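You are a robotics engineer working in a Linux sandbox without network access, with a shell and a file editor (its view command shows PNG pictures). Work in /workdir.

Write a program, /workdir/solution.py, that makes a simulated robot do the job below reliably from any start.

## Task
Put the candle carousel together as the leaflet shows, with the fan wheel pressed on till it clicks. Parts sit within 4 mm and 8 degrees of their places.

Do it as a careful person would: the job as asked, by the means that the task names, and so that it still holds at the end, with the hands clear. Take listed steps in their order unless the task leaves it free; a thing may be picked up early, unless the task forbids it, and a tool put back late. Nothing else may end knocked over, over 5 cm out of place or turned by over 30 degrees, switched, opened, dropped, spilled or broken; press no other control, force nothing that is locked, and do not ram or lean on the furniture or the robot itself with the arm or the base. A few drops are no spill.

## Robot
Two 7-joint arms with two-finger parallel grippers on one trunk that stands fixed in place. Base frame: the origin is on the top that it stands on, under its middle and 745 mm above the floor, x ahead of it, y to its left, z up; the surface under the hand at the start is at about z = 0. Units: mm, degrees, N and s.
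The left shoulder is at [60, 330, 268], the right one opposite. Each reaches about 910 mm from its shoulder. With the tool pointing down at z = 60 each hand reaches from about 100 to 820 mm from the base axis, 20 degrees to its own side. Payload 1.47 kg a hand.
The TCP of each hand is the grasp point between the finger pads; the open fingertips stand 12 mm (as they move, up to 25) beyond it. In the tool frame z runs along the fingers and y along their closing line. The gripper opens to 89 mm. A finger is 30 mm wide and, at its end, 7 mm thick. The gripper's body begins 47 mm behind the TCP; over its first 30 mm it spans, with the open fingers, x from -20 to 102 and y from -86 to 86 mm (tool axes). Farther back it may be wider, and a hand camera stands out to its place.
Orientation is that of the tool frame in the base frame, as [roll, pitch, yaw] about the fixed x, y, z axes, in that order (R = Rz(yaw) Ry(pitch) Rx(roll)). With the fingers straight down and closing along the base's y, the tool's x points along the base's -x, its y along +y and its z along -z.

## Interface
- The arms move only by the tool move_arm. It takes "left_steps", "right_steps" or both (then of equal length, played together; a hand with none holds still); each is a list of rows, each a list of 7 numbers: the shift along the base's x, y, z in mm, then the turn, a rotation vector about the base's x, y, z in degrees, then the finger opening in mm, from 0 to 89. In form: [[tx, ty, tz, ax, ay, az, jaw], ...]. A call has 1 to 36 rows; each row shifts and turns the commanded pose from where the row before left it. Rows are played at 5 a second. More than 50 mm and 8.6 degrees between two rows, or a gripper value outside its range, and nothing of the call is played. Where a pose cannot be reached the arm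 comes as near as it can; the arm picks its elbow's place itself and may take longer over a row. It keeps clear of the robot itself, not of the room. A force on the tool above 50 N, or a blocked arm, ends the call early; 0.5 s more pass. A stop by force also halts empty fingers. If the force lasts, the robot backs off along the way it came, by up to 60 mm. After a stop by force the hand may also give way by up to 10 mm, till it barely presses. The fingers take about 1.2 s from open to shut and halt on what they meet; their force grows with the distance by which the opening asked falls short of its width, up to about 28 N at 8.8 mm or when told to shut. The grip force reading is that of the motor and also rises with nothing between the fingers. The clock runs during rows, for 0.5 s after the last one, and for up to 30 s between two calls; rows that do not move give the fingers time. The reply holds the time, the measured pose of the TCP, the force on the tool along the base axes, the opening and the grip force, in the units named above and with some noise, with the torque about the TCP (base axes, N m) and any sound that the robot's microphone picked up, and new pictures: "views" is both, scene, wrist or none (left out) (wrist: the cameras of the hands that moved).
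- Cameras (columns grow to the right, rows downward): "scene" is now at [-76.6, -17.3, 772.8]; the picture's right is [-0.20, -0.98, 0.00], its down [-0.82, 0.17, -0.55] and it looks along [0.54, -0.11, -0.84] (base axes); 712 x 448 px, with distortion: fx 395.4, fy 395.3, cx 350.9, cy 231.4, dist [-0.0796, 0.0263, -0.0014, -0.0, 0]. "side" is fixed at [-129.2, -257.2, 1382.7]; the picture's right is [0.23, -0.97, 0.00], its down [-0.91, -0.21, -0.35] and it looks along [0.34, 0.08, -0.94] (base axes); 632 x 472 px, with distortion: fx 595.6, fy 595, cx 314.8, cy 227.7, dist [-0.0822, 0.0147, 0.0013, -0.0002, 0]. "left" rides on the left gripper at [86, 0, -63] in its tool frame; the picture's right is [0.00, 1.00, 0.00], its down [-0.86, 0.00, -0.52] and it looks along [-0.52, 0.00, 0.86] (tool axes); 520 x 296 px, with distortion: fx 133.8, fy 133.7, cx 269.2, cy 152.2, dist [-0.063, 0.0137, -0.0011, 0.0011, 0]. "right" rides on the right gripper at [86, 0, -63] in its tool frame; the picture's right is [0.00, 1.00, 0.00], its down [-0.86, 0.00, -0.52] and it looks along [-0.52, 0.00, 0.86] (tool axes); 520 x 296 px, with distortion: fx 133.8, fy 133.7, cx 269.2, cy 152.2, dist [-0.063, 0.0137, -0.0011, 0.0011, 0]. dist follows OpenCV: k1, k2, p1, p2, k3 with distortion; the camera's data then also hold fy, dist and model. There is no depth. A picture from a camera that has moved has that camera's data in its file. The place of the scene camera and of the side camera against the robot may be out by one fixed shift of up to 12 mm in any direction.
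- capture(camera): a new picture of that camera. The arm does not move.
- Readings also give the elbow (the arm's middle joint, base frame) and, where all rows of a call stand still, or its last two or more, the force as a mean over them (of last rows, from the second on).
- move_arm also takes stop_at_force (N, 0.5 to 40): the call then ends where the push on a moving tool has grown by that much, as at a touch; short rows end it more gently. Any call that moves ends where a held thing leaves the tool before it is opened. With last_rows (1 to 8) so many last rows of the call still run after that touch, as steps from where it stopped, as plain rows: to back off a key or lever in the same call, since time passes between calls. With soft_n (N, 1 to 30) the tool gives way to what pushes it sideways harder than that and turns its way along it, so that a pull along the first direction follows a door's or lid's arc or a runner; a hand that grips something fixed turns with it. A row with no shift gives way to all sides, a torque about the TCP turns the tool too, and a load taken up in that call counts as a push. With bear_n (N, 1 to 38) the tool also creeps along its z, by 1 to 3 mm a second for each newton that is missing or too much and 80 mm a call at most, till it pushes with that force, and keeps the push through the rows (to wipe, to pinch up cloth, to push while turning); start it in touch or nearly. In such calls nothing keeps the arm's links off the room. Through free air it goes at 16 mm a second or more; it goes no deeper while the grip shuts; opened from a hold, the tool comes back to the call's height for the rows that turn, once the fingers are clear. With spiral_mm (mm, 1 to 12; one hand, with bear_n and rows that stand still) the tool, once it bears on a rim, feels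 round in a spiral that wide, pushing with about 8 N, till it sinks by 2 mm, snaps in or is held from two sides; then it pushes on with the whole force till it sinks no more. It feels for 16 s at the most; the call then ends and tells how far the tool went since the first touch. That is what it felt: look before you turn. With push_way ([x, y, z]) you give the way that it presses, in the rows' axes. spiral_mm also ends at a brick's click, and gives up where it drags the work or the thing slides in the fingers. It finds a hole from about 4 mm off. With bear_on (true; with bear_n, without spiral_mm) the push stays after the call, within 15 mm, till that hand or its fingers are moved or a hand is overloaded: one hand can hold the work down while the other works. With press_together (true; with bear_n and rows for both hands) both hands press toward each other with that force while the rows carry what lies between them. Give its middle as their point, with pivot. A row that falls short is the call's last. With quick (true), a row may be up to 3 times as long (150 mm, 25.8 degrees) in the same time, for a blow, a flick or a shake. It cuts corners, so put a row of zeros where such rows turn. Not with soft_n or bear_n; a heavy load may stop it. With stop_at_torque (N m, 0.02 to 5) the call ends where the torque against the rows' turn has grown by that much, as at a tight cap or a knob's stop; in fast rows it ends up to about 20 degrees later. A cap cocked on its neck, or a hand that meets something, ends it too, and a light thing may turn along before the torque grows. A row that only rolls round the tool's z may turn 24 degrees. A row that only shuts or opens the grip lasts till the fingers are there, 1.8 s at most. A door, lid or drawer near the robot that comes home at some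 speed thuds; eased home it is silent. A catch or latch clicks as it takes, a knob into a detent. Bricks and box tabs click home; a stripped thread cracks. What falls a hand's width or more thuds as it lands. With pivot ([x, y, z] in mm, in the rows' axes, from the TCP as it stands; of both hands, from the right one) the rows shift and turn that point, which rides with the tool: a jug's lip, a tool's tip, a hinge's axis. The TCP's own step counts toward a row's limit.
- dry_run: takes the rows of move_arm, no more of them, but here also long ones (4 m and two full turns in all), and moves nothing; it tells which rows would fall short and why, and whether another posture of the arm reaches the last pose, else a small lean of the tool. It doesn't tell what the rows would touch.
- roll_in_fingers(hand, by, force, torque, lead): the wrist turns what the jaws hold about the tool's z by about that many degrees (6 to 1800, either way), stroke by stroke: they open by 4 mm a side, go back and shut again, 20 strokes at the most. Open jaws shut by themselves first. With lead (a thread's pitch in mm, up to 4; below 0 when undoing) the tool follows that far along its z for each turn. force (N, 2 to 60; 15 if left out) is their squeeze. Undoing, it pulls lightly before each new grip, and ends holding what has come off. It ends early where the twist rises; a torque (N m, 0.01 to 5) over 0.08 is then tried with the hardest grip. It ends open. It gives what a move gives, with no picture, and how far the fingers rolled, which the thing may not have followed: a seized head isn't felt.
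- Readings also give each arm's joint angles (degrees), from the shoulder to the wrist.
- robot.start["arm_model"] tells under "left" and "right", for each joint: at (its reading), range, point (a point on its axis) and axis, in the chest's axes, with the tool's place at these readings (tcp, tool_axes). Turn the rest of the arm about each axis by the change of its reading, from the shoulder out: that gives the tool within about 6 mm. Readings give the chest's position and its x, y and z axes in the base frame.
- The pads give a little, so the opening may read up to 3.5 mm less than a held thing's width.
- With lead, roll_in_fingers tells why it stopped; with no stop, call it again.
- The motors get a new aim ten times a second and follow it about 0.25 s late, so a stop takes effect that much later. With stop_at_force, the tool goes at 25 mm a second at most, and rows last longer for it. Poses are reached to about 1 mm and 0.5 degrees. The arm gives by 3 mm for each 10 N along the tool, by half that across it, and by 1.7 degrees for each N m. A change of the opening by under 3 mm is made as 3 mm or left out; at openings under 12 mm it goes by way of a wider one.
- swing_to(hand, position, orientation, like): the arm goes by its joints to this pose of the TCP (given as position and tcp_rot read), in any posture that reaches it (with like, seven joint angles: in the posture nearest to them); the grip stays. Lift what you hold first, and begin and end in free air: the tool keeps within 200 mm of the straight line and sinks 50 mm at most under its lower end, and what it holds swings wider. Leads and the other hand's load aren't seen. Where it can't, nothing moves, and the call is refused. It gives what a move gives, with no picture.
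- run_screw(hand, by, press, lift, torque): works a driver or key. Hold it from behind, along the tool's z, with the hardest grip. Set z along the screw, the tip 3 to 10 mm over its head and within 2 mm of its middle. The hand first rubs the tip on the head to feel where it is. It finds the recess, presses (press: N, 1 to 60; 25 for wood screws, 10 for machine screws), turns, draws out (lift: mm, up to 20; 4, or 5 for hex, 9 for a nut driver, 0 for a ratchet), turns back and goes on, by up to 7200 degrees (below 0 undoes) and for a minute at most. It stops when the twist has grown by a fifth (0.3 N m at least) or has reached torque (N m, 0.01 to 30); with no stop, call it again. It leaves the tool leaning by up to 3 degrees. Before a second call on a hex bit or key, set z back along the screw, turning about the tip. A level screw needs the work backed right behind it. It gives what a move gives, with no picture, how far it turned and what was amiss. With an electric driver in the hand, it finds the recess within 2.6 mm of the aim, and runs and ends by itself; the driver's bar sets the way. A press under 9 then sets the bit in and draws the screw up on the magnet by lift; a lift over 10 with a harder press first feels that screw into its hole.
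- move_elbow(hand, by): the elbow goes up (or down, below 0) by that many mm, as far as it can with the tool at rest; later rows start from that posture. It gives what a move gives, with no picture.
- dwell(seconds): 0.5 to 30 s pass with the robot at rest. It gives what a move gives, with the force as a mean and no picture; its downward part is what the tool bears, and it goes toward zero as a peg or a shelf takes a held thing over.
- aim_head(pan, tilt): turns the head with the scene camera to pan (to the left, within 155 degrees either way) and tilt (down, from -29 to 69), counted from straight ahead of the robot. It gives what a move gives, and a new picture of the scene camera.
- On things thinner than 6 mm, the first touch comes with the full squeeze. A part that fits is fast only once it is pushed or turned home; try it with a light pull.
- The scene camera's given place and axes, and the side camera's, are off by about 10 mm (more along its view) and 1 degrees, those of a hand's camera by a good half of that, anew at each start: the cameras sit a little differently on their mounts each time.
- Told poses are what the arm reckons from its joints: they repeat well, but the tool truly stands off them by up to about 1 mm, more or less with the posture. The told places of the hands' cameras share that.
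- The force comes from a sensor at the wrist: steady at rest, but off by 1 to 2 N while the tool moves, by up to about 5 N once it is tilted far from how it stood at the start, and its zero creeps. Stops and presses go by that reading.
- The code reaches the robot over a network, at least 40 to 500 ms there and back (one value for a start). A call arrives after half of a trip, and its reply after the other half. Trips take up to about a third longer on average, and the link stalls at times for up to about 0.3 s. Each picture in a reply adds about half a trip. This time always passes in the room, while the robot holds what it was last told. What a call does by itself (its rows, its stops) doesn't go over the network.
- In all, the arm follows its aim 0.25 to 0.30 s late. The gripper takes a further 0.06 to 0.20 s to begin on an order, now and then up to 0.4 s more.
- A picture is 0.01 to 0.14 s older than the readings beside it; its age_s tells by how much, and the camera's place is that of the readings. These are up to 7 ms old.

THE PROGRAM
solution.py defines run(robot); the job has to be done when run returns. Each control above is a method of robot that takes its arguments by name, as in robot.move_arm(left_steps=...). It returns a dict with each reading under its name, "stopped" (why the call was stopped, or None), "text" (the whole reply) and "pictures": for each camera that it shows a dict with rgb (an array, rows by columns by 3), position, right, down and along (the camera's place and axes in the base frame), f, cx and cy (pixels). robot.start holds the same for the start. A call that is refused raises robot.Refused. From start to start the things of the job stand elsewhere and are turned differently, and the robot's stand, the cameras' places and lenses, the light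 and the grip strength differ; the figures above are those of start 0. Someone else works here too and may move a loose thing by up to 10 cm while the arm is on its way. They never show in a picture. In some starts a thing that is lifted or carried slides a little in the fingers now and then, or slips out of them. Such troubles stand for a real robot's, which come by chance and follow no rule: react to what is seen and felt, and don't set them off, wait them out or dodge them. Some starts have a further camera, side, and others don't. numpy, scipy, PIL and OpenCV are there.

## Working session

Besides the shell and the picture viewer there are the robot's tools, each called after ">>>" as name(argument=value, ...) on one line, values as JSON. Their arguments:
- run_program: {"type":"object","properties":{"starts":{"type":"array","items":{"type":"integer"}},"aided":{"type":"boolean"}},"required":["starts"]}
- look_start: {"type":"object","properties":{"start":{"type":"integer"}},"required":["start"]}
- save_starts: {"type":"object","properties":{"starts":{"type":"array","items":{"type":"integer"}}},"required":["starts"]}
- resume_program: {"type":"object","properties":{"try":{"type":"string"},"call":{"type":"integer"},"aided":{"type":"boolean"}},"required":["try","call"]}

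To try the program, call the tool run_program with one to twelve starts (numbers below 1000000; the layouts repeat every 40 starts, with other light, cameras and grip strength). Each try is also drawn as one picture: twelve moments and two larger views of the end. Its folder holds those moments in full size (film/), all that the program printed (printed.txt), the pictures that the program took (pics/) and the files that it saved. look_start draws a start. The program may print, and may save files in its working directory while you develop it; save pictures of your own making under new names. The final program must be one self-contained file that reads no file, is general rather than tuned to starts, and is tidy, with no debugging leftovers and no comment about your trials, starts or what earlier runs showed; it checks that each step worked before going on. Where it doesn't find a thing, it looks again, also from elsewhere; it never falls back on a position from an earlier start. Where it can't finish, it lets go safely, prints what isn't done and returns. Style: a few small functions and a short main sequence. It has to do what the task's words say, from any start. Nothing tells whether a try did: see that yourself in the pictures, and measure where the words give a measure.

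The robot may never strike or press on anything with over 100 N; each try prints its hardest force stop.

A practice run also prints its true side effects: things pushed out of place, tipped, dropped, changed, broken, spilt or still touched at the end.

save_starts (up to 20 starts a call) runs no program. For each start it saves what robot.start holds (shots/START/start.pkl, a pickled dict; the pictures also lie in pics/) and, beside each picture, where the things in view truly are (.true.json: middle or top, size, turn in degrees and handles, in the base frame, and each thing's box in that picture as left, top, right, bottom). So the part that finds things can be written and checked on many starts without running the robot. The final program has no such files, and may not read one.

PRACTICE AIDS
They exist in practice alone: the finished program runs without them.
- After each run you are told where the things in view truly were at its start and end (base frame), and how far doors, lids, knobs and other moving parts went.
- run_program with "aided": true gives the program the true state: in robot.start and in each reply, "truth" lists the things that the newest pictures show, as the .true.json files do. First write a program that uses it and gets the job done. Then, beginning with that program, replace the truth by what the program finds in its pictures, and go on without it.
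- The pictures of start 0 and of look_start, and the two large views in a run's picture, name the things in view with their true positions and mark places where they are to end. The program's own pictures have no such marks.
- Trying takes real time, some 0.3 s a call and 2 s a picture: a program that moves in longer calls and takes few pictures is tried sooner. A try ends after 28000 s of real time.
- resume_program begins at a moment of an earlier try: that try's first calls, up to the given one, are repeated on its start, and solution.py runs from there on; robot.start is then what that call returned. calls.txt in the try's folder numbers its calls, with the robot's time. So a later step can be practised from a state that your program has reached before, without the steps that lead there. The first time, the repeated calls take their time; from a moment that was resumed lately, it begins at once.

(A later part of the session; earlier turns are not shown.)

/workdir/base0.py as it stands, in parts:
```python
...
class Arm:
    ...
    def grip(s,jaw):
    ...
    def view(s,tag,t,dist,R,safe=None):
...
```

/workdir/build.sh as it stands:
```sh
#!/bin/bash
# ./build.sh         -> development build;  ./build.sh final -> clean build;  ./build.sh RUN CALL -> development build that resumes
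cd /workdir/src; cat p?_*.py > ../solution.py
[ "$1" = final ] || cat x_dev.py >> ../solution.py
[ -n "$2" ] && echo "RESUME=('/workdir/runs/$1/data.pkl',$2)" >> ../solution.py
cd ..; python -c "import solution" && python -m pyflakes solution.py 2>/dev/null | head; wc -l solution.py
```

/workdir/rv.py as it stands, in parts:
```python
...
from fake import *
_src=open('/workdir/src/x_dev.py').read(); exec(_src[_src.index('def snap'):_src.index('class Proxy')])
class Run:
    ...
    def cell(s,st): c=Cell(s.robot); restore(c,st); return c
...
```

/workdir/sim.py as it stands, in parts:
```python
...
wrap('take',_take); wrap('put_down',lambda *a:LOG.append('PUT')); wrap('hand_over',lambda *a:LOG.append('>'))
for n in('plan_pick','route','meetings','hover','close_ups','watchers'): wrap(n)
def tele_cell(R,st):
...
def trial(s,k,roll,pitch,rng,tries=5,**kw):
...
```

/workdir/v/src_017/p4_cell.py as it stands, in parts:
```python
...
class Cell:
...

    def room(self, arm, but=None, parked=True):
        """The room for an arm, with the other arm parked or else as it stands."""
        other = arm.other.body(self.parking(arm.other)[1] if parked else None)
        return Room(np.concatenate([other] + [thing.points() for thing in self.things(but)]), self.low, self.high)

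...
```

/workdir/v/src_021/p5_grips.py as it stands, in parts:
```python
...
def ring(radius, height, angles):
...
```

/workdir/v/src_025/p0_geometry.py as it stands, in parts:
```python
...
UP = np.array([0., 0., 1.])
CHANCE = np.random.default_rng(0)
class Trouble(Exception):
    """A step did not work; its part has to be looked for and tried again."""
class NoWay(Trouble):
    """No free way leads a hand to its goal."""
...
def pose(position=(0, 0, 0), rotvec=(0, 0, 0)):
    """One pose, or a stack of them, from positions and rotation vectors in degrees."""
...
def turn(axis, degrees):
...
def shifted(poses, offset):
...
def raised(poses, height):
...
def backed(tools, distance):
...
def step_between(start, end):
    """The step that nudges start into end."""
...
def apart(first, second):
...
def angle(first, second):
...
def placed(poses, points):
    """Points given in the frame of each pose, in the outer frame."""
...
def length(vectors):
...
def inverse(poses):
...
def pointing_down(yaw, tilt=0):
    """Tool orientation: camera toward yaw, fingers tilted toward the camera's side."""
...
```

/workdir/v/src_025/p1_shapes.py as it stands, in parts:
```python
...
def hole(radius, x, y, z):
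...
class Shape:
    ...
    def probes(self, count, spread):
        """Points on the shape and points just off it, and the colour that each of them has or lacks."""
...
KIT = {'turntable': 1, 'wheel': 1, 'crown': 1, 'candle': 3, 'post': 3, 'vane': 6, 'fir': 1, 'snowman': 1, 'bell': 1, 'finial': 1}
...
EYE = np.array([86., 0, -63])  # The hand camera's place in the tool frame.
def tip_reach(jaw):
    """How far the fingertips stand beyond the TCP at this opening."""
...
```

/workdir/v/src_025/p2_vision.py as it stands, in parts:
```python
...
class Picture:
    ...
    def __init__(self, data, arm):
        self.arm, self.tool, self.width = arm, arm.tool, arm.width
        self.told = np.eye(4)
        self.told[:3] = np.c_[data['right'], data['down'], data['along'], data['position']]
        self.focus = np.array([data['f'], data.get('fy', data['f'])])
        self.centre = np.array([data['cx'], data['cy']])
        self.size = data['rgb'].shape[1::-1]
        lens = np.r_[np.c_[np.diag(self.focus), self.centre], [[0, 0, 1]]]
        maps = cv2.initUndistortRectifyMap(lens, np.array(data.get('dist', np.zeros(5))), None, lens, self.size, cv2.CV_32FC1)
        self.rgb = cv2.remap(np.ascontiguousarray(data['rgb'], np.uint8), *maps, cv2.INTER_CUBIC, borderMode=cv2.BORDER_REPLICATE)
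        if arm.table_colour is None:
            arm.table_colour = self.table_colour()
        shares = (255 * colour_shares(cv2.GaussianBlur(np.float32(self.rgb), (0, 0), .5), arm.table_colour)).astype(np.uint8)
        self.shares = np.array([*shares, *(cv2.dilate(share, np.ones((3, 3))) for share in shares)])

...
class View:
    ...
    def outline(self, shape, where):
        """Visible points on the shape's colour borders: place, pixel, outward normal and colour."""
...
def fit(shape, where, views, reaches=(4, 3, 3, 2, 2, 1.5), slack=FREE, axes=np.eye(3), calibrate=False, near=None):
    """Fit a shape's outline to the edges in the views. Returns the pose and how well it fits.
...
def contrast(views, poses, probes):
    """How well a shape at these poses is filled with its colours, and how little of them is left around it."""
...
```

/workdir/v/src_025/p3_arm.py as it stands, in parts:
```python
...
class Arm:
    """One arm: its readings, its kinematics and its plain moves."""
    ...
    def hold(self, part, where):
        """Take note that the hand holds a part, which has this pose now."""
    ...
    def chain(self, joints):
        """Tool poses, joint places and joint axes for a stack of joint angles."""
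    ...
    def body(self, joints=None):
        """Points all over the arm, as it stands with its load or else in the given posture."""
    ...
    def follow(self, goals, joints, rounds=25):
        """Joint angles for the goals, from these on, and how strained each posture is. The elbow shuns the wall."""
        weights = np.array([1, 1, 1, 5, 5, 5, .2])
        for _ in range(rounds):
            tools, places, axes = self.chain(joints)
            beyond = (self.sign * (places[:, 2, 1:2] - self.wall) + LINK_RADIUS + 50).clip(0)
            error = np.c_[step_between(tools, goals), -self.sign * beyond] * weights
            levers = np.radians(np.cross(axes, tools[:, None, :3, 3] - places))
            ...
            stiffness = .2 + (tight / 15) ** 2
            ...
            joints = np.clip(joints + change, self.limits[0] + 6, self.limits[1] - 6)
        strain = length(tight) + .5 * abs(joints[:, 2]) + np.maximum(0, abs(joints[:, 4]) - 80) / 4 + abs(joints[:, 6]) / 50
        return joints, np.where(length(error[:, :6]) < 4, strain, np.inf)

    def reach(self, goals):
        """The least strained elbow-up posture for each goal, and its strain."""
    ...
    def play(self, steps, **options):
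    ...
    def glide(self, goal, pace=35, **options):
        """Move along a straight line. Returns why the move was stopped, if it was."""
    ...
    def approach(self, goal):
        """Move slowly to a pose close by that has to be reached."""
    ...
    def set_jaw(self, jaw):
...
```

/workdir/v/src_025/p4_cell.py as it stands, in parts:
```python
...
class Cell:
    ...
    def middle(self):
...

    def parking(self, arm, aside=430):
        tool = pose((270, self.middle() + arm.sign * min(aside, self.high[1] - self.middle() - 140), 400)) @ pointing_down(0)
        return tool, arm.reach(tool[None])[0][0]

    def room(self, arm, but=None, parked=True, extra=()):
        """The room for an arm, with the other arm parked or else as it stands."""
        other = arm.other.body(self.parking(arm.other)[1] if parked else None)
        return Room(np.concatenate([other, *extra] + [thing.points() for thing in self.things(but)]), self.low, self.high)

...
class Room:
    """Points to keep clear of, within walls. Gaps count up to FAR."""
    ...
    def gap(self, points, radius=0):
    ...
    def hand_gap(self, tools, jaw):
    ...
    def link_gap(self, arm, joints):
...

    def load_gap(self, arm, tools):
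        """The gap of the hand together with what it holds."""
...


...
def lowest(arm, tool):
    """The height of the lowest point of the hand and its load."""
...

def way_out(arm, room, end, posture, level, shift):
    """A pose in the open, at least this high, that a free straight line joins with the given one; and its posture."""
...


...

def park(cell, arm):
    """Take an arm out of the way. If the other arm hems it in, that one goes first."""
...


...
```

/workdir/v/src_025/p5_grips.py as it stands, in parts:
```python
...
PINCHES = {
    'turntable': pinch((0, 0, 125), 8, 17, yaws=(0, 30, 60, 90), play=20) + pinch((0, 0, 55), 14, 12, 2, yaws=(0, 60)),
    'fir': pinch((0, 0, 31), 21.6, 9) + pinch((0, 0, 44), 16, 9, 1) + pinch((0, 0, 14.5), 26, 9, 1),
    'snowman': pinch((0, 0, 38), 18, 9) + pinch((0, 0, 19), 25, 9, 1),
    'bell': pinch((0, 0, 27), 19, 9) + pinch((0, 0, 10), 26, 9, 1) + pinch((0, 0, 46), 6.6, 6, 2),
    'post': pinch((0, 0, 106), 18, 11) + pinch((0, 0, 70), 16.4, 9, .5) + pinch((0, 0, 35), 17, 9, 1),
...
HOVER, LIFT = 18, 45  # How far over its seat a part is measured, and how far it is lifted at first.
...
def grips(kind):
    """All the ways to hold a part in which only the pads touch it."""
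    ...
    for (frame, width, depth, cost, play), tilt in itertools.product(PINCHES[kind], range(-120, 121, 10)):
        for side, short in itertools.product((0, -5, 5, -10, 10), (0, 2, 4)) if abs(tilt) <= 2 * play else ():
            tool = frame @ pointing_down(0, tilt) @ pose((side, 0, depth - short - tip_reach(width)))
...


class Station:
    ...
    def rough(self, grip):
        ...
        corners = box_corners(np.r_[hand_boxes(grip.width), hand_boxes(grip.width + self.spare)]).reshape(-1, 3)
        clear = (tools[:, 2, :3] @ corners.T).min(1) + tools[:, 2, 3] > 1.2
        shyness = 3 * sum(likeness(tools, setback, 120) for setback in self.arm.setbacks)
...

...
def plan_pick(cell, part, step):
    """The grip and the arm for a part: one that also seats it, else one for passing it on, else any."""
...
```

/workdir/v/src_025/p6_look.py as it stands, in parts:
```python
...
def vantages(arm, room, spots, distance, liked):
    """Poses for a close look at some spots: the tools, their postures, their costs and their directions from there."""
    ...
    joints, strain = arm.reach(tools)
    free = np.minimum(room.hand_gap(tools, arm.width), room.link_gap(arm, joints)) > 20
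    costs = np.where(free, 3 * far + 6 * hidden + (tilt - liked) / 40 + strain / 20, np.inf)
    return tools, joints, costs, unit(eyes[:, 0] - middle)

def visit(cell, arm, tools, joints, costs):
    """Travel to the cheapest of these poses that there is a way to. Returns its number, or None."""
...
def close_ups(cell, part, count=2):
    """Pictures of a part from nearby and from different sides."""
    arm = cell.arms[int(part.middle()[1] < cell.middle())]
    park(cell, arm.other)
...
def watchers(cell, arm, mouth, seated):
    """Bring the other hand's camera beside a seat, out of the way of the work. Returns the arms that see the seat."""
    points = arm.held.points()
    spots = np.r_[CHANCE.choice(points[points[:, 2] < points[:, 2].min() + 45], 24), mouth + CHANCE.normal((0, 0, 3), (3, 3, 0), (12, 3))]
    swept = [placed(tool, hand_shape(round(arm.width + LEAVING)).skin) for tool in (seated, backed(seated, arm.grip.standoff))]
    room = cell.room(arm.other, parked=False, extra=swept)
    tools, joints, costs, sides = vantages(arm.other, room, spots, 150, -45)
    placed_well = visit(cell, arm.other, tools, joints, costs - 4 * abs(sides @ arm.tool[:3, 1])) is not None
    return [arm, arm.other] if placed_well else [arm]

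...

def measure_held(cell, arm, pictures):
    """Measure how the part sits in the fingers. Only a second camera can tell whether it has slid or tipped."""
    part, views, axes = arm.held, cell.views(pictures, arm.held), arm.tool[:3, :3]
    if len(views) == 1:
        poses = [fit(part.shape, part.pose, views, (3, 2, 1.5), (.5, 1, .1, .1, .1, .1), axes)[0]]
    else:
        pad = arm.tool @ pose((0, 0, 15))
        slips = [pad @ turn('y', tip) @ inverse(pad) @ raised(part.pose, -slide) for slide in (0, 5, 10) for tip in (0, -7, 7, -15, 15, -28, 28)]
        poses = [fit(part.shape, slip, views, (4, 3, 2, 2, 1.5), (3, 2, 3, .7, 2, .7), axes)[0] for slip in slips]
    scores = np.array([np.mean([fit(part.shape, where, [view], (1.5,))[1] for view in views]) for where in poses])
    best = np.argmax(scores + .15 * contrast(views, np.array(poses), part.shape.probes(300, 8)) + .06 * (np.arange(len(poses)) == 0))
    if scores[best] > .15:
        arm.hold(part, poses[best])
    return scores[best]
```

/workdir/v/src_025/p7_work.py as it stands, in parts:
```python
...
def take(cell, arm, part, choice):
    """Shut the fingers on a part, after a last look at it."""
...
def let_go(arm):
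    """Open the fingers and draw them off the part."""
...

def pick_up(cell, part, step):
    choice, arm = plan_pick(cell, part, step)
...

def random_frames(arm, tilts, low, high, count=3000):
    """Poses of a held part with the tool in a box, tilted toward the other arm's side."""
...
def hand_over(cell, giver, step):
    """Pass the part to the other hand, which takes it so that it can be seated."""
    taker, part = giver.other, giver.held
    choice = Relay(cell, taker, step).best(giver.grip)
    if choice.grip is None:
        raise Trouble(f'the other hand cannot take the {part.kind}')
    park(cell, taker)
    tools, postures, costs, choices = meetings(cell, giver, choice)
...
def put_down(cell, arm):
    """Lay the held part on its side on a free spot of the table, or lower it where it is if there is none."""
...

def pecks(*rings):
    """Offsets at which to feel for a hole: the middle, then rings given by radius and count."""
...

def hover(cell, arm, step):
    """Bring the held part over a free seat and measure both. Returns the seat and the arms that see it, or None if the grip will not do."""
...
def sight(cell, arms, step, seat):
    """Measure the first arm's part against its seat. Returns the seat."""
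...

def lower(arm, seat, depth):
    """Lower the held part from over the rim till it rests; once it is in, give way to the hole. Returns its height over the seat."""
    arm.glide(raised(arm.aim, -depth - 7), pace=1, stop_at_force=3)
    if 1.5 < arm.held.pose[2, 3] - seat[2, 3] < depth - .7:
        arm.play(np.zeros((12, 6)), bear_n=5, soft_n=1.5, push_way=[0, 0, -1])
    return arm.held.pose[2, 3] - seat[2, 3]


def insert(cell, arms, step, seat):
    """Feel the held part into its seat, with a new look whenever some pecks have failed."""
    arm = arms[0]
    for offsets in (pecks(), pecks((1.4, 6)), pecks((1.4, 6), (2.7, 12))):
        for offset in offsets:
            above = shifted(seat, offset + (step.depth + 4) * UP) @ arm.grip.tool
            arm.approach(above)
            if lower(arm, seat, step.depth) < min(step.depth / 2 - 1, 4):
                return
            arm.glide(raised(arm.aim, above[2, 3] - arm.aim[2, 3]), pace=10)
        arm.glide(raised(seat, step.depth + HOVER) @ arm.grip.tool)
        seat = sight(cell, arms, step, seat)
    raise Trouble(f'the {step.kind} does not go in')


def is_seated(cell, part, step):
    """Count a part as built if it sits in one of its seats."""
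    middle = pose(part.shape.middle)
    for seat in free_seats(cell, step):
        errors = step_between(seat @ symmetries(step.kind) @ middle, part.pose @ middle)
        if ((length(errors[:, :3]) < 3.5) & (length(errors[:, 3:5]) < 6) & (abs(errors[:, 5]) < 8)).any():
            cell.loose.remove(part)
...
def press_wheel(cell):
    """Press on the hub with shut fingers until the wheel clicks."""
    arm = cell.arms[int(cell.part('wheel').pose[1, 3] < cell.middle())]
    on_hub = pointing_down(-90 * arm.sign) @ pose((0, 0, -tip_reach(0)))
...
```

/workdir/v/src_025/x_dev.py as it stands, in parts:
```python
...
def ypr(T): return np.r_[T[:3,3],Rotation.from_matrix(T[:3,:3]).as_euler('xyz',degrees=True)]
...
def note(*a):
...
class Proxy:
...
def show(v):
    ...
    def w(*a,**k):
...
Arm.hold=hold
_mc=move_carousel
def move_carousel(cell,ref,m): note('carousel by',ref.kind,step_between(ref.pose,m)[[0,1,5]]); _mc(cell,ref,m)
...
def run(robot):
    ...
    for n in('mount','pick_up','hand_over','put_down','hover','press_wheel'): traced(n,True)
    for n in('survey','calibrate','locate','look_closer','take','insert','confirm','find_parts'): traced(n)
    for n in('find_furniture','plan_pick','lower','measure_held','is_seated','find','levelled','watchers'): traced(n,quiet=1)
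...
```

View /workdir/v/m.png

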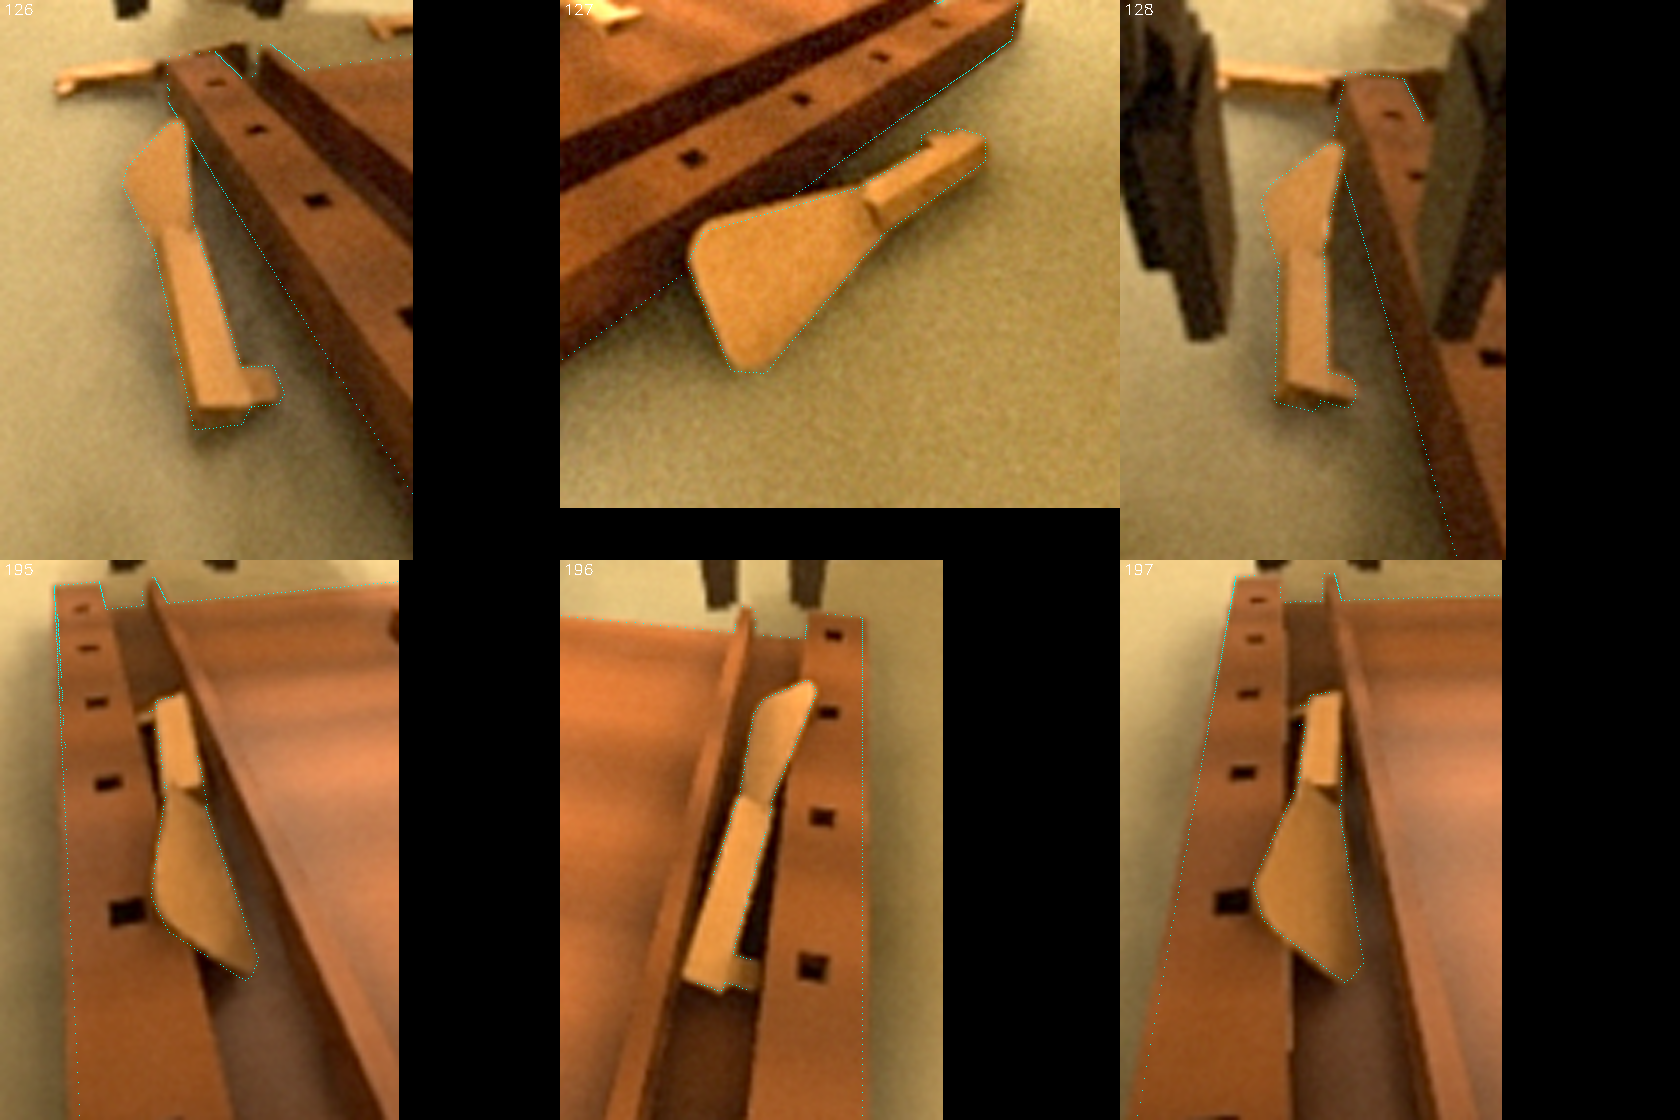

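```bash
cd /workdir
python - <<'E'
import re
def sub(f,a,b,n=1):
    s=open(f).read(); assert s.count(a)>=1,(f,a); assert n==0 or s.count(a)==n,(f,a,s.count(a)); open(f,'w').write(s.replace(a,b))
sub('src/p2_vision.py',"data['along'], data['position']]","data['along'], placed(arm.tool, EYE[None])[0]]")

# ---- cell and routing
f='src/p4_cell.py'
sub(f,"parked=True, extra=()):","parked=True):")
sub(f,"np.concatenate([other, *extra] + [","np.concatenate([other] + [")
sub(f,'''    def parking(self, arm, aside=430):
        tool = pose((270, self.middle() + arm.sign * min(aside, self.high[1] - self.middle() - 140), 400)) @ pointing_down(0)''','''    def nearer_arm(self, point):
        return self.arms[int(point[1] < self.middle())]

    def parking(self, arm):
        tool = pose((270, self.middle() + arm.sign * min(430, self.high[1] - self.middle() - 140), 400)) @ pointing_down(0)''')
sub(f,'''    def load_gap(self, arm, tools):''','''    def arm_gap(self, arm, tools, joints):
        return np.minimum(self.hand_gap(tools, arm.width), self.link_gap(arm, joints))

    def load_gap(self, arm, tools):''')
s=open(f).read()
a=s.index('def way_out('); b=s.index('def park(')
s=s[:a]+'''class Router:
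    """Finds an arm's way to a goal: a straight move into the open, one or more swings, and a straight move in."""

    def __init__(self, cell, arm, goal, joints):
        self.arm, self.room, self.ends = arm, cell.room(arm, parked=False), ((arm.tool, arm.joints), (goal, joints))
        self.link_margin = min(*self.room.link_gap(arm, np.array([arm.joints, joints])) - 8, 10)
        self.inside = np.array([320, cell.middle() + 150 * arm.sign, 0])

    def way_out(self, end, posture, level, pull):
        """A pose in the open, at least this high, that a free straight line joins with the given one; and its posture."""
        arm, room = self.arm, self.room
        margin = min(room.load_gap(arm, end[None])[0] - 2, 8)
        for aside in np.r_[np.outer((0, -70, -150), end[:3, 2]), ring(80, 0, range(0, 360, 60))[:, :3, 3]]:
            top = shifted(end, aside + pull * (self.inside - end[:3, 3] * (1, 1, 0)))
            top = raised(top, max(0, level - lowest(arm, top)))
            leg = np.linspace(end, top, int(apart(end, top) / 12) + 2)
            if room.load_gap(arm, top[None])[0] > 25 and all(room.load_gap(arm, tool[None])[0] > margin for tool in leg):
                joints, strain = arm.follow(top[None], posture[None], 12)
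                if np.isfinite(strain[0]) and room.link_gap(arm, np.linspace(posture, joints[0], 4)).min() > self.link_margin:
                    return top, joints[0]
        return None

    def can_swing(self, first, last):
        distance = apart(*self.arm.chain(np.array([first, last]))[0])
        swing = np.linspace(first, last, int(max(distance / 25, abs(last - first).max() / 10)) + 2)
        return (self.room.link_gap(self.arm, swing).min() > self.link_margin
                and self.room.load_gap(self.arm, self.arm.chain(swing)[0]).min() > 25)

    def roundabout(self, exits, entries):
        """The way with the fewest swings through some random postures in the open."""
        places = self.inside + CHANCE.uniform((-190, -300, 220), (220, 300, 560), (70, 3))
        joints, strain = self.arm.reach(pose(places) @ pointing_down(*CHANCE.uniform((-110, -20), (110, 20), (70, 2)).T))
        stops, ways = joints[strain < 20], [(top, [posture]) for top, posture in exits]
        for top, postures in ways:
            for _, last in entries:
                if self.can_swing(postures[-1], last):
                    return top, postures[1:] + [last]
            reached = np.array([self.can_swing(postures[-1], stop) for stop in stops], bool)
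            ways += [(top, postures + [stop]) for stop in stops[reached]]
            stops = stops[~reached]
        return None

    def way(self):
        """The pose that ends the first straight move and the postures to swing to, as low and direct as can be."""
        exits, entries = [], []
        for level, pull in itertools.product(range(100, 400, 55), (0, .3, .6)):
            out, back = (self.way_out(end, posture, level, pull) for end, posture in self.ends)
            if out and back and self.can_swing(out[1], back[1]):
                return out[0], [back[1]]
            exits += [out] * bool(out)
            entries += [back] * bool(back)
        return entries and self.roundabout(exits[::-2], entries[::-4])


def travel(cell, arm, goal, joints):
    """Bring a hand to a pose without touching anything."""
    arm.goal = goal
    way = Router(cell, arm, goal, arm.follow(goal[None], joints[None], 12)[0][0]).way()
    if not way:
        raise NoWay(f'no free way for the {arm.side} hand')
    top, postures = way
    stopped = apart(arm.tool, top) > 3 and arm.glide(top)
    for posture in postures:
        stopped = stopped or arm.swing(posture)
    stopped = stopped or (apart(arm.tool, goal) > 3 and arm.glide(goal))
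    if stopped or apart(arm.tool, goal) > 5:
        raise Trouble(f'the {arm.side} hand was held up: {stopped or "it fell short"}')


'''+s[b:]
open(f,'w').write(s)

# ---- looking
f='src/p6_look.py'
sub(f,'''    free = np.minimum(room.hand_gap(tools, arm.width), room.link_gap(arm, joints)) > 20
    costs = np.where(free, 3 * far''','''    costs = np.where(room.arm_gap(arm, tools, joints) > 20, 3 * far''')
sub(f,"arm = cell.arms[int(part.middle()[1] < cell.middle())]","arm = cell.nearer_arm(part.middle())")
s=open(f).read()
a=s.index("    points = arm.held.points()\n    spots"); b=s.index("    placed_well = ")
s=s[:a]+'''    points = arm.held.points()
    spots = [CHANCE.choice(points[points[:, 2] < points[:, 2].min() + height], 12) for height in (15, 45)]
    spots = np.concatenate([*spots, mouth + CHANCE.normal((0, 0, 3), (3, 3, 0), (12, 3))])
    tools, joints, costs, sides = vantages(arm.other, cell.room(arm.other, parked=False), spots, 150, -45)
    swept = Room(np.concatenate([arm.body() + (tool - arm.tool)[:3, 3] for tool in (seated, backed(seated, arm.grip.standoff))]))
    costs[swept.arm_gap(arm.other, tools, joints) < 18] = np.inf
'''+s[b:]
a=s.index('def measure_held(')
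s=s[:a]+'''def measure_held(cell, arm, pictures):
    """Measure how the part sits in the fingers. Only a second camera can tell whether it has slid or tipped."""
    part, axes = arm.held, arm.tool[:3, :3]
    views = [view for view in cell.views(pictures, part) if view.outline(part.shape, part.pose)]
    if len(views) < 2:
        slips, slack = [part.pose], (.5, 1, .1, .1, .1, .1)
    else:
        pad, slack = arm.tool @ pose((0, 0, 15)), (3, 2, 3, .7, 2, .7)
        tips = pad @ turn('y', [0, -7, 7, -15, 15, -28, 28]) @ inverse(pad)
        slips = np.concatenate([tips @ raised(part.pose, -slide) for slide in (0, 5, 10)])
    if views:
        poses = np.array([fit(part.shape, slip, views, (4, 3, 2, 2, 1.5), slack, axes)[0] for slip in slips])
        scores = np.array([[fit(part.shape, where, [view], (1.5,))[1] for view in views] for where in poses])
        best = np.argmax(scores.mean(1) + .15 * contrast(views, poses, part.shape.probes(300, 8)) + .06 * (np.arange(len(poses)) == 0))
        if scores[best].max() > .2:
            arm.hold(part, poses[best])
'''
open(f,'w').write(s)

# ---- work
f='src/p7_work.py'
s=open(f).read()
a=s.index('def pick_up('); b=s.index('def random_frames(')
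s=s[:a]+'''def way_into_the_open(part, room):
    """Shifts along the table that take a part away from the things around it, the best first."""
    shifts = np.concatenate([ring(distance, 0, range(0, 360, 15))[:, :3, 3] for distance in (40, 80, 120, 160)])
    points = CHANCE.choice(part.points(), 150) + 3 * UP
    paths = points + np.linspace(0, shifts, 17)[:, :, None]
    gaps = room.gap(paths[..., None, :])
    gains = gaps[-1].mean(1) - gaps[0].mean(1) - 150 * (gaps < 2.5).mean(2).max(0) - length(shifts) / 20
    return shifts[np.argsort(-gains)[:min(6, (gains > -8).sum())]]


def drag(cell, part):
    """Draw a part that lies hemmed in into the open, with the shut fingertips resting on it."""
    arm = cell.nearer_arm(part.middle())
    room, points, spot = cell.room(arm, part), part.points(), part.pose @ PINCHES[part.kind][0][0]
    if angle(part.pose[:3, 2], UP) < 20 or room.gap(points) > 20:
        return
    height = points[length(points[:, :2] - spot[:2, 3]) < 12, 2].max()
    tools = pose((*spot[:2, 3], height + tip_reach(0))) @ pointing_down(range(0, 360, 15))
    joints, strain = arm.reach(tools)
    park(cell, arm.other)
    for shift in way_into_the_open(part, room):
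        gaps = np.min([room.hand_gap(shifted(tools, part_way), 0) for part_way in np.linspace(0, shift, 9)], 0)
        free = (gaps > 1) & np.isfinite(arm.follow(shifted(tools, shift), joints, 10)[1])
        best = visit(cell, arm, raised(tools, 25), joints, np.where(free, strain / 20 - gaps.clip(0, 8), np.inf))
        if best is not None:
            arm.set_jaw(0)
            if arm.glide(raised(tools[best], -6), pace=1.5, stop_at_force=2):
                arm.glide(shifted(arm.aim, shift), pace=5, bear_n=4)
                part.pose = shifted(part.pose, (arm.tool - tools[best])[:3, 3] * (1, 1, 0))
            arm.glide(raised(arm.aim, 40), pace=10)
            return


def pick_up(cell, part, step):
    try:
        choice, arm = plan_pick(cell, part, step)
        park(cell, arm.other)
        take(cell, arm, part, choice)
    except Trouble:
        drag(cell, part)
        raise
    if arm.glide(raised(arm.aim, LIFT), pace=4, stop_at_force=12):
        let_go(arm)
        raise Trouble(f'the {part.kind} is stuck')


'''+s[b:]
s=s.replace('''    """Pass the part to the other hand, which takes it so that it can be seated."""''','''    """Pass the part to the other hand, which takes it so that it can be seated. If it cannot, the part is laid down."""''')
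s=s.replace('''    if choice.grip is None:
        raise Trouble(f'the other hand cannot take the {part.kind}')''','''    if choice.grip is None:
        put_down(cell, giver)
        raise Trouble(f'the other hand cannot take the {part.kind}')''')
a=s.index('def pecks('); b=s.index('def hover(')
s=s[:a]+'''def pecks(tool):
    """Offsets at which to feel for a hole, the likeliest first. The hand's camera is least sure along its own view."""
    grid = np.array([(1.8 * (i + j % 2 / 2), 1.5 * j, 0) for i in range(-4, 5) for j in range(-2, 3)])
    across = tool[:3, 1]
    return placed(turn('z', np.degrees(np.arctan2(across[0], -across[1]))), grid[np.argsort(length(grid * (1, 1.7, 0)))])


'''+s[b:]
a=s.index('def lower('); b=s.index('def is_seated(')
s=s[:a]+'''def lower(arm, seat, depth):
    """Lower the held part till it rests; once it is in, give way to the hole. Returns its height over the seat."""
    part = arm.held
    arm.glide(raised(arm.aim, seat[2, 3] - 3 - part.pose[2, 3]), pace=1, stop_at_force=3)
    height = part.pose[2, 3] - seat[2, 3]
    if height > depth + 1.5:  # It has met the rim early, so it sits lower in the fingers than was thought.
        arm.hold(part, raised(part.pose, depth - height))
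    elif 1.5 < height < depth - 1:
        arm.play(np.zeros((12, 6)), bear_n=5, soft_n=1.5, push_way=[0, 0, -1])
    return part.pose[2, 3] - seat[2, 3]


def insert(cell, arms, step, seat):
    """Feel the held part into its seat, with a new look whenever some pecks have failed."""
    arm = arms[0]
    for count in (1, 7, 23):
        clearance = HOVER - 6
        for offset in pecks(arm.tool)[:count]:
            arm.approach(shifted(seat, offset + (step.depth + clearance) * UP) @ arm.grip.tool)
            height, clearance = lower(arm, seat, step.depth), 4
            if height < min(step.depth / 2 - 1, 4):
                return
            arm.glide(raised(arm.aim, step.depth + clearance - height), pace=10)
        arm.glide(raised(seat, step.depth + HOVER) @ arm.grip.tool)
        seat = sight(cell, arms, step, seat)
    raise Trouble(f'the {step.kind} does not go in')


'''+s[b:]
s=s.replace("arm = cell.arms[int(cell.part('wheel').pose[1, 3] < cell.middle())]","arm = cell.nearer_arm(cell.part('wheel').middle())")
open(f,'w').write(s)

f='src/p5_grips.py'
sub(f,"itertools.product((0, -5, 5, -10, 10), (0, 2, 4))","itertools.product((0, -5, 5, -10, 10), (0, 1.3, 2.6, 4))")
sub(f,"+ tools[:, 2, 3] > 1.2","+ tools[:, 2, 3] > .5")
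sub('src/p3_arm.py',"        strain = length(tight) + .5 * abs(joints[:, 2]) + np.maximum(0, abs(joints[:, 4]) - 80) / 4 + abs(joints[:, 6]) / 50\n",
"        wrist = (abs(joints[:, 4]) - 80).clip(0) / 4 + (45 - joints[:, 5]).clip(0) + abs(joints[:, 6]) / 50\n        strain = length(tight) + .5 * abs(joints[:, 2]) + wrist\n")

f='src/x_dev.py'
sub(f,"'take','insert','confirm','find_parts')","'take','insert','confirm','find_parts','drag')")
sub(f,"_mc=move_carousel","""_read=Arm.read
def read(a,reply,aim=np.eye(4)):
    r=_read(a,reply,aim)
    if aim[2,3] and not reply['stopped'] and apart(aim,a.tool)>4: note('SHORT',show(a),step_between(aim,a.tool),a.joints,repr(reply['text'][:260]) if 'bear' not in reply['text'] else '')
    return r
Arm.read=read
_rb=Router.roundabout
def roundabout(s,e,n): t=time.process_time(); r=_rb(s,e,n); note('roundabout',show(s.arm),len(e),len(n),r and len(r[1]),'%.1fs'%(time.process_time()-t)); return r
Router.roundabout=roundabout
_mc=move_carousel""")
E
sed -i "s/for n in('plan_pick','route',/for n in('plan_pick','travel',/" sim.py
cat > t.py <<'E'
from rv import *
R=Run('025_start5'); c=R.cell([r for r in R.states if r[2]==360][0][4])
for a in c.arms:
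  for _ in range(3):
    t=time.process_time(); w=Router(c,a,*c.parking(a)).way(); print(a.side,w and [ypr(T) for T in [w[0],*a.chain(np.array(w[1]))[0]]],'%.1f'%(time.process_time()-t))
print(pecks(pointing_down(0))[:23,:2].T)
for s,call,xy in((10,860,(434,-429,17)),(4,824,(377,-489,9))):
    R=Run(f'025_start{s}'); c=R.cell([r for r in R.states if r[2]<=call][-1][4]); v=min([t for t in c.loose if t.kind=='vane'],key=lambda t:length(t.middle()-xy))
    print(ypr(v.pose)); print(way_into_the_open(v,c.room(c.arms[1],v))[:,:2].T)
print({k:len(grips(k)) for k in KIT})
E
OMP_NUM_THREADS=1 python t.py
```

```text
left None 0.4
left None 0.4
left None 0.4
right [array([ 414.8,  -89.3,  403.9, -179.9,   25. ,   43. ]), array([360.9,  23.1, 486.4, 180. ,  -3. , 104.5]), array([ 285. , -458.5,  400. , -180. ,   -0. ,    0. ])] 1.0
right [array([ 414.8,  -89.3,  403.9, -179.9,   25. ,   43. ]), array([ 472.7, -463.6,  269.5, -180. ,  -11.2,  -83.5]), array([ 300. , -374.6,  400. , -180. ,   -0. ,    0. ])] 1.0
right [array([ 414.8,  -89.3,  403.9, -179.9,   25. ,   43. ]), array([ 413.1,   14.8,  444. , -180. ,   18.6, -104.9]), array([ 270. , -542.5,  400. ,  180. ,    0. ,   -0. ])] 1.1
[[ 0.  -1.8  1.8 -0.9  0.9 -0.9  0.9 -3.6  3.6  2.7 -2.7 -2.7  2.7  0.   0.  -4.5  4.5 -4.5  4.5 -5.4  5.4  1.8 -1.8]
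 [ 0.   0.   0.   1.5 -1.5 -1.5  1.5  0.   0.  -1.5  1.5 -1.5  1.5 -3.   3.   1.5 -1.5 -1.5  1.5  0.   0.   3.   3. ]]
[ 385.8 -435.7   12.5  -78.4   -4.    -7.2]
[[160. 120.  80.  40. -40. -80.]
 [  0.   0.   0.   0.   0.   0.]]
[ 425.7 -482.2    3.7  -74.    -3.7  174.2]
[[-28.3  -0.  -10.4  20.   10.4 -20. ]
 [-28.3 -40.  -38.6 -34.6 -38.6 -34.6]]
{'turntable': 1172, 'wheel': 62, 'crown': 272, 'candle': 894, 'post': 1247, 'vane': 3076, 'fir': 1041, 'snowman': 802, 'bell': 1045, 'finial': 1000}
```

```bash
cd /workdir && export OMP_NUM_THREADS=1 && ./build.sh && cp -r src v/src_026 && python - <<'E'
from sim import *
rng=np.random.default_rng(1)
for s,k,roll,pitch in((2,8,-77,-4),(3,8,170,0),(2,1,90,0),(3,4,90,0)):
    trial(s,k,roll,pitch,rng)
print(CPU)
E
```

```text
1779 solution.py
2 vane -77 [ 647. -459.] d59 True 7s r w2 x84 c6.4 l34 > l w10 x22 c2.3 l77
3 vane 170 [ 186. -169.] d35 True 6s l w10 x-10 c6.7 l2 > r w10 x32 c3.2 l80
2 fir 90 [664. 457.] d186 True 2s l w22 x1 c6.1 l60
3 post 90 [ 628. -576.] d36 True 2s r w16 x4 c4.8 l50
Counter({'plan_pick': 9.799861394, 'travel': 3.519082975, 'hover': 3.328668101, 'hand_over': 2.917931994, 'close_ups': 1.5496926579999994, 'watchers': 1.1763473719999977, 'meetings': 0.8575952100000004, 'take': 0.4097230440000015})
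```

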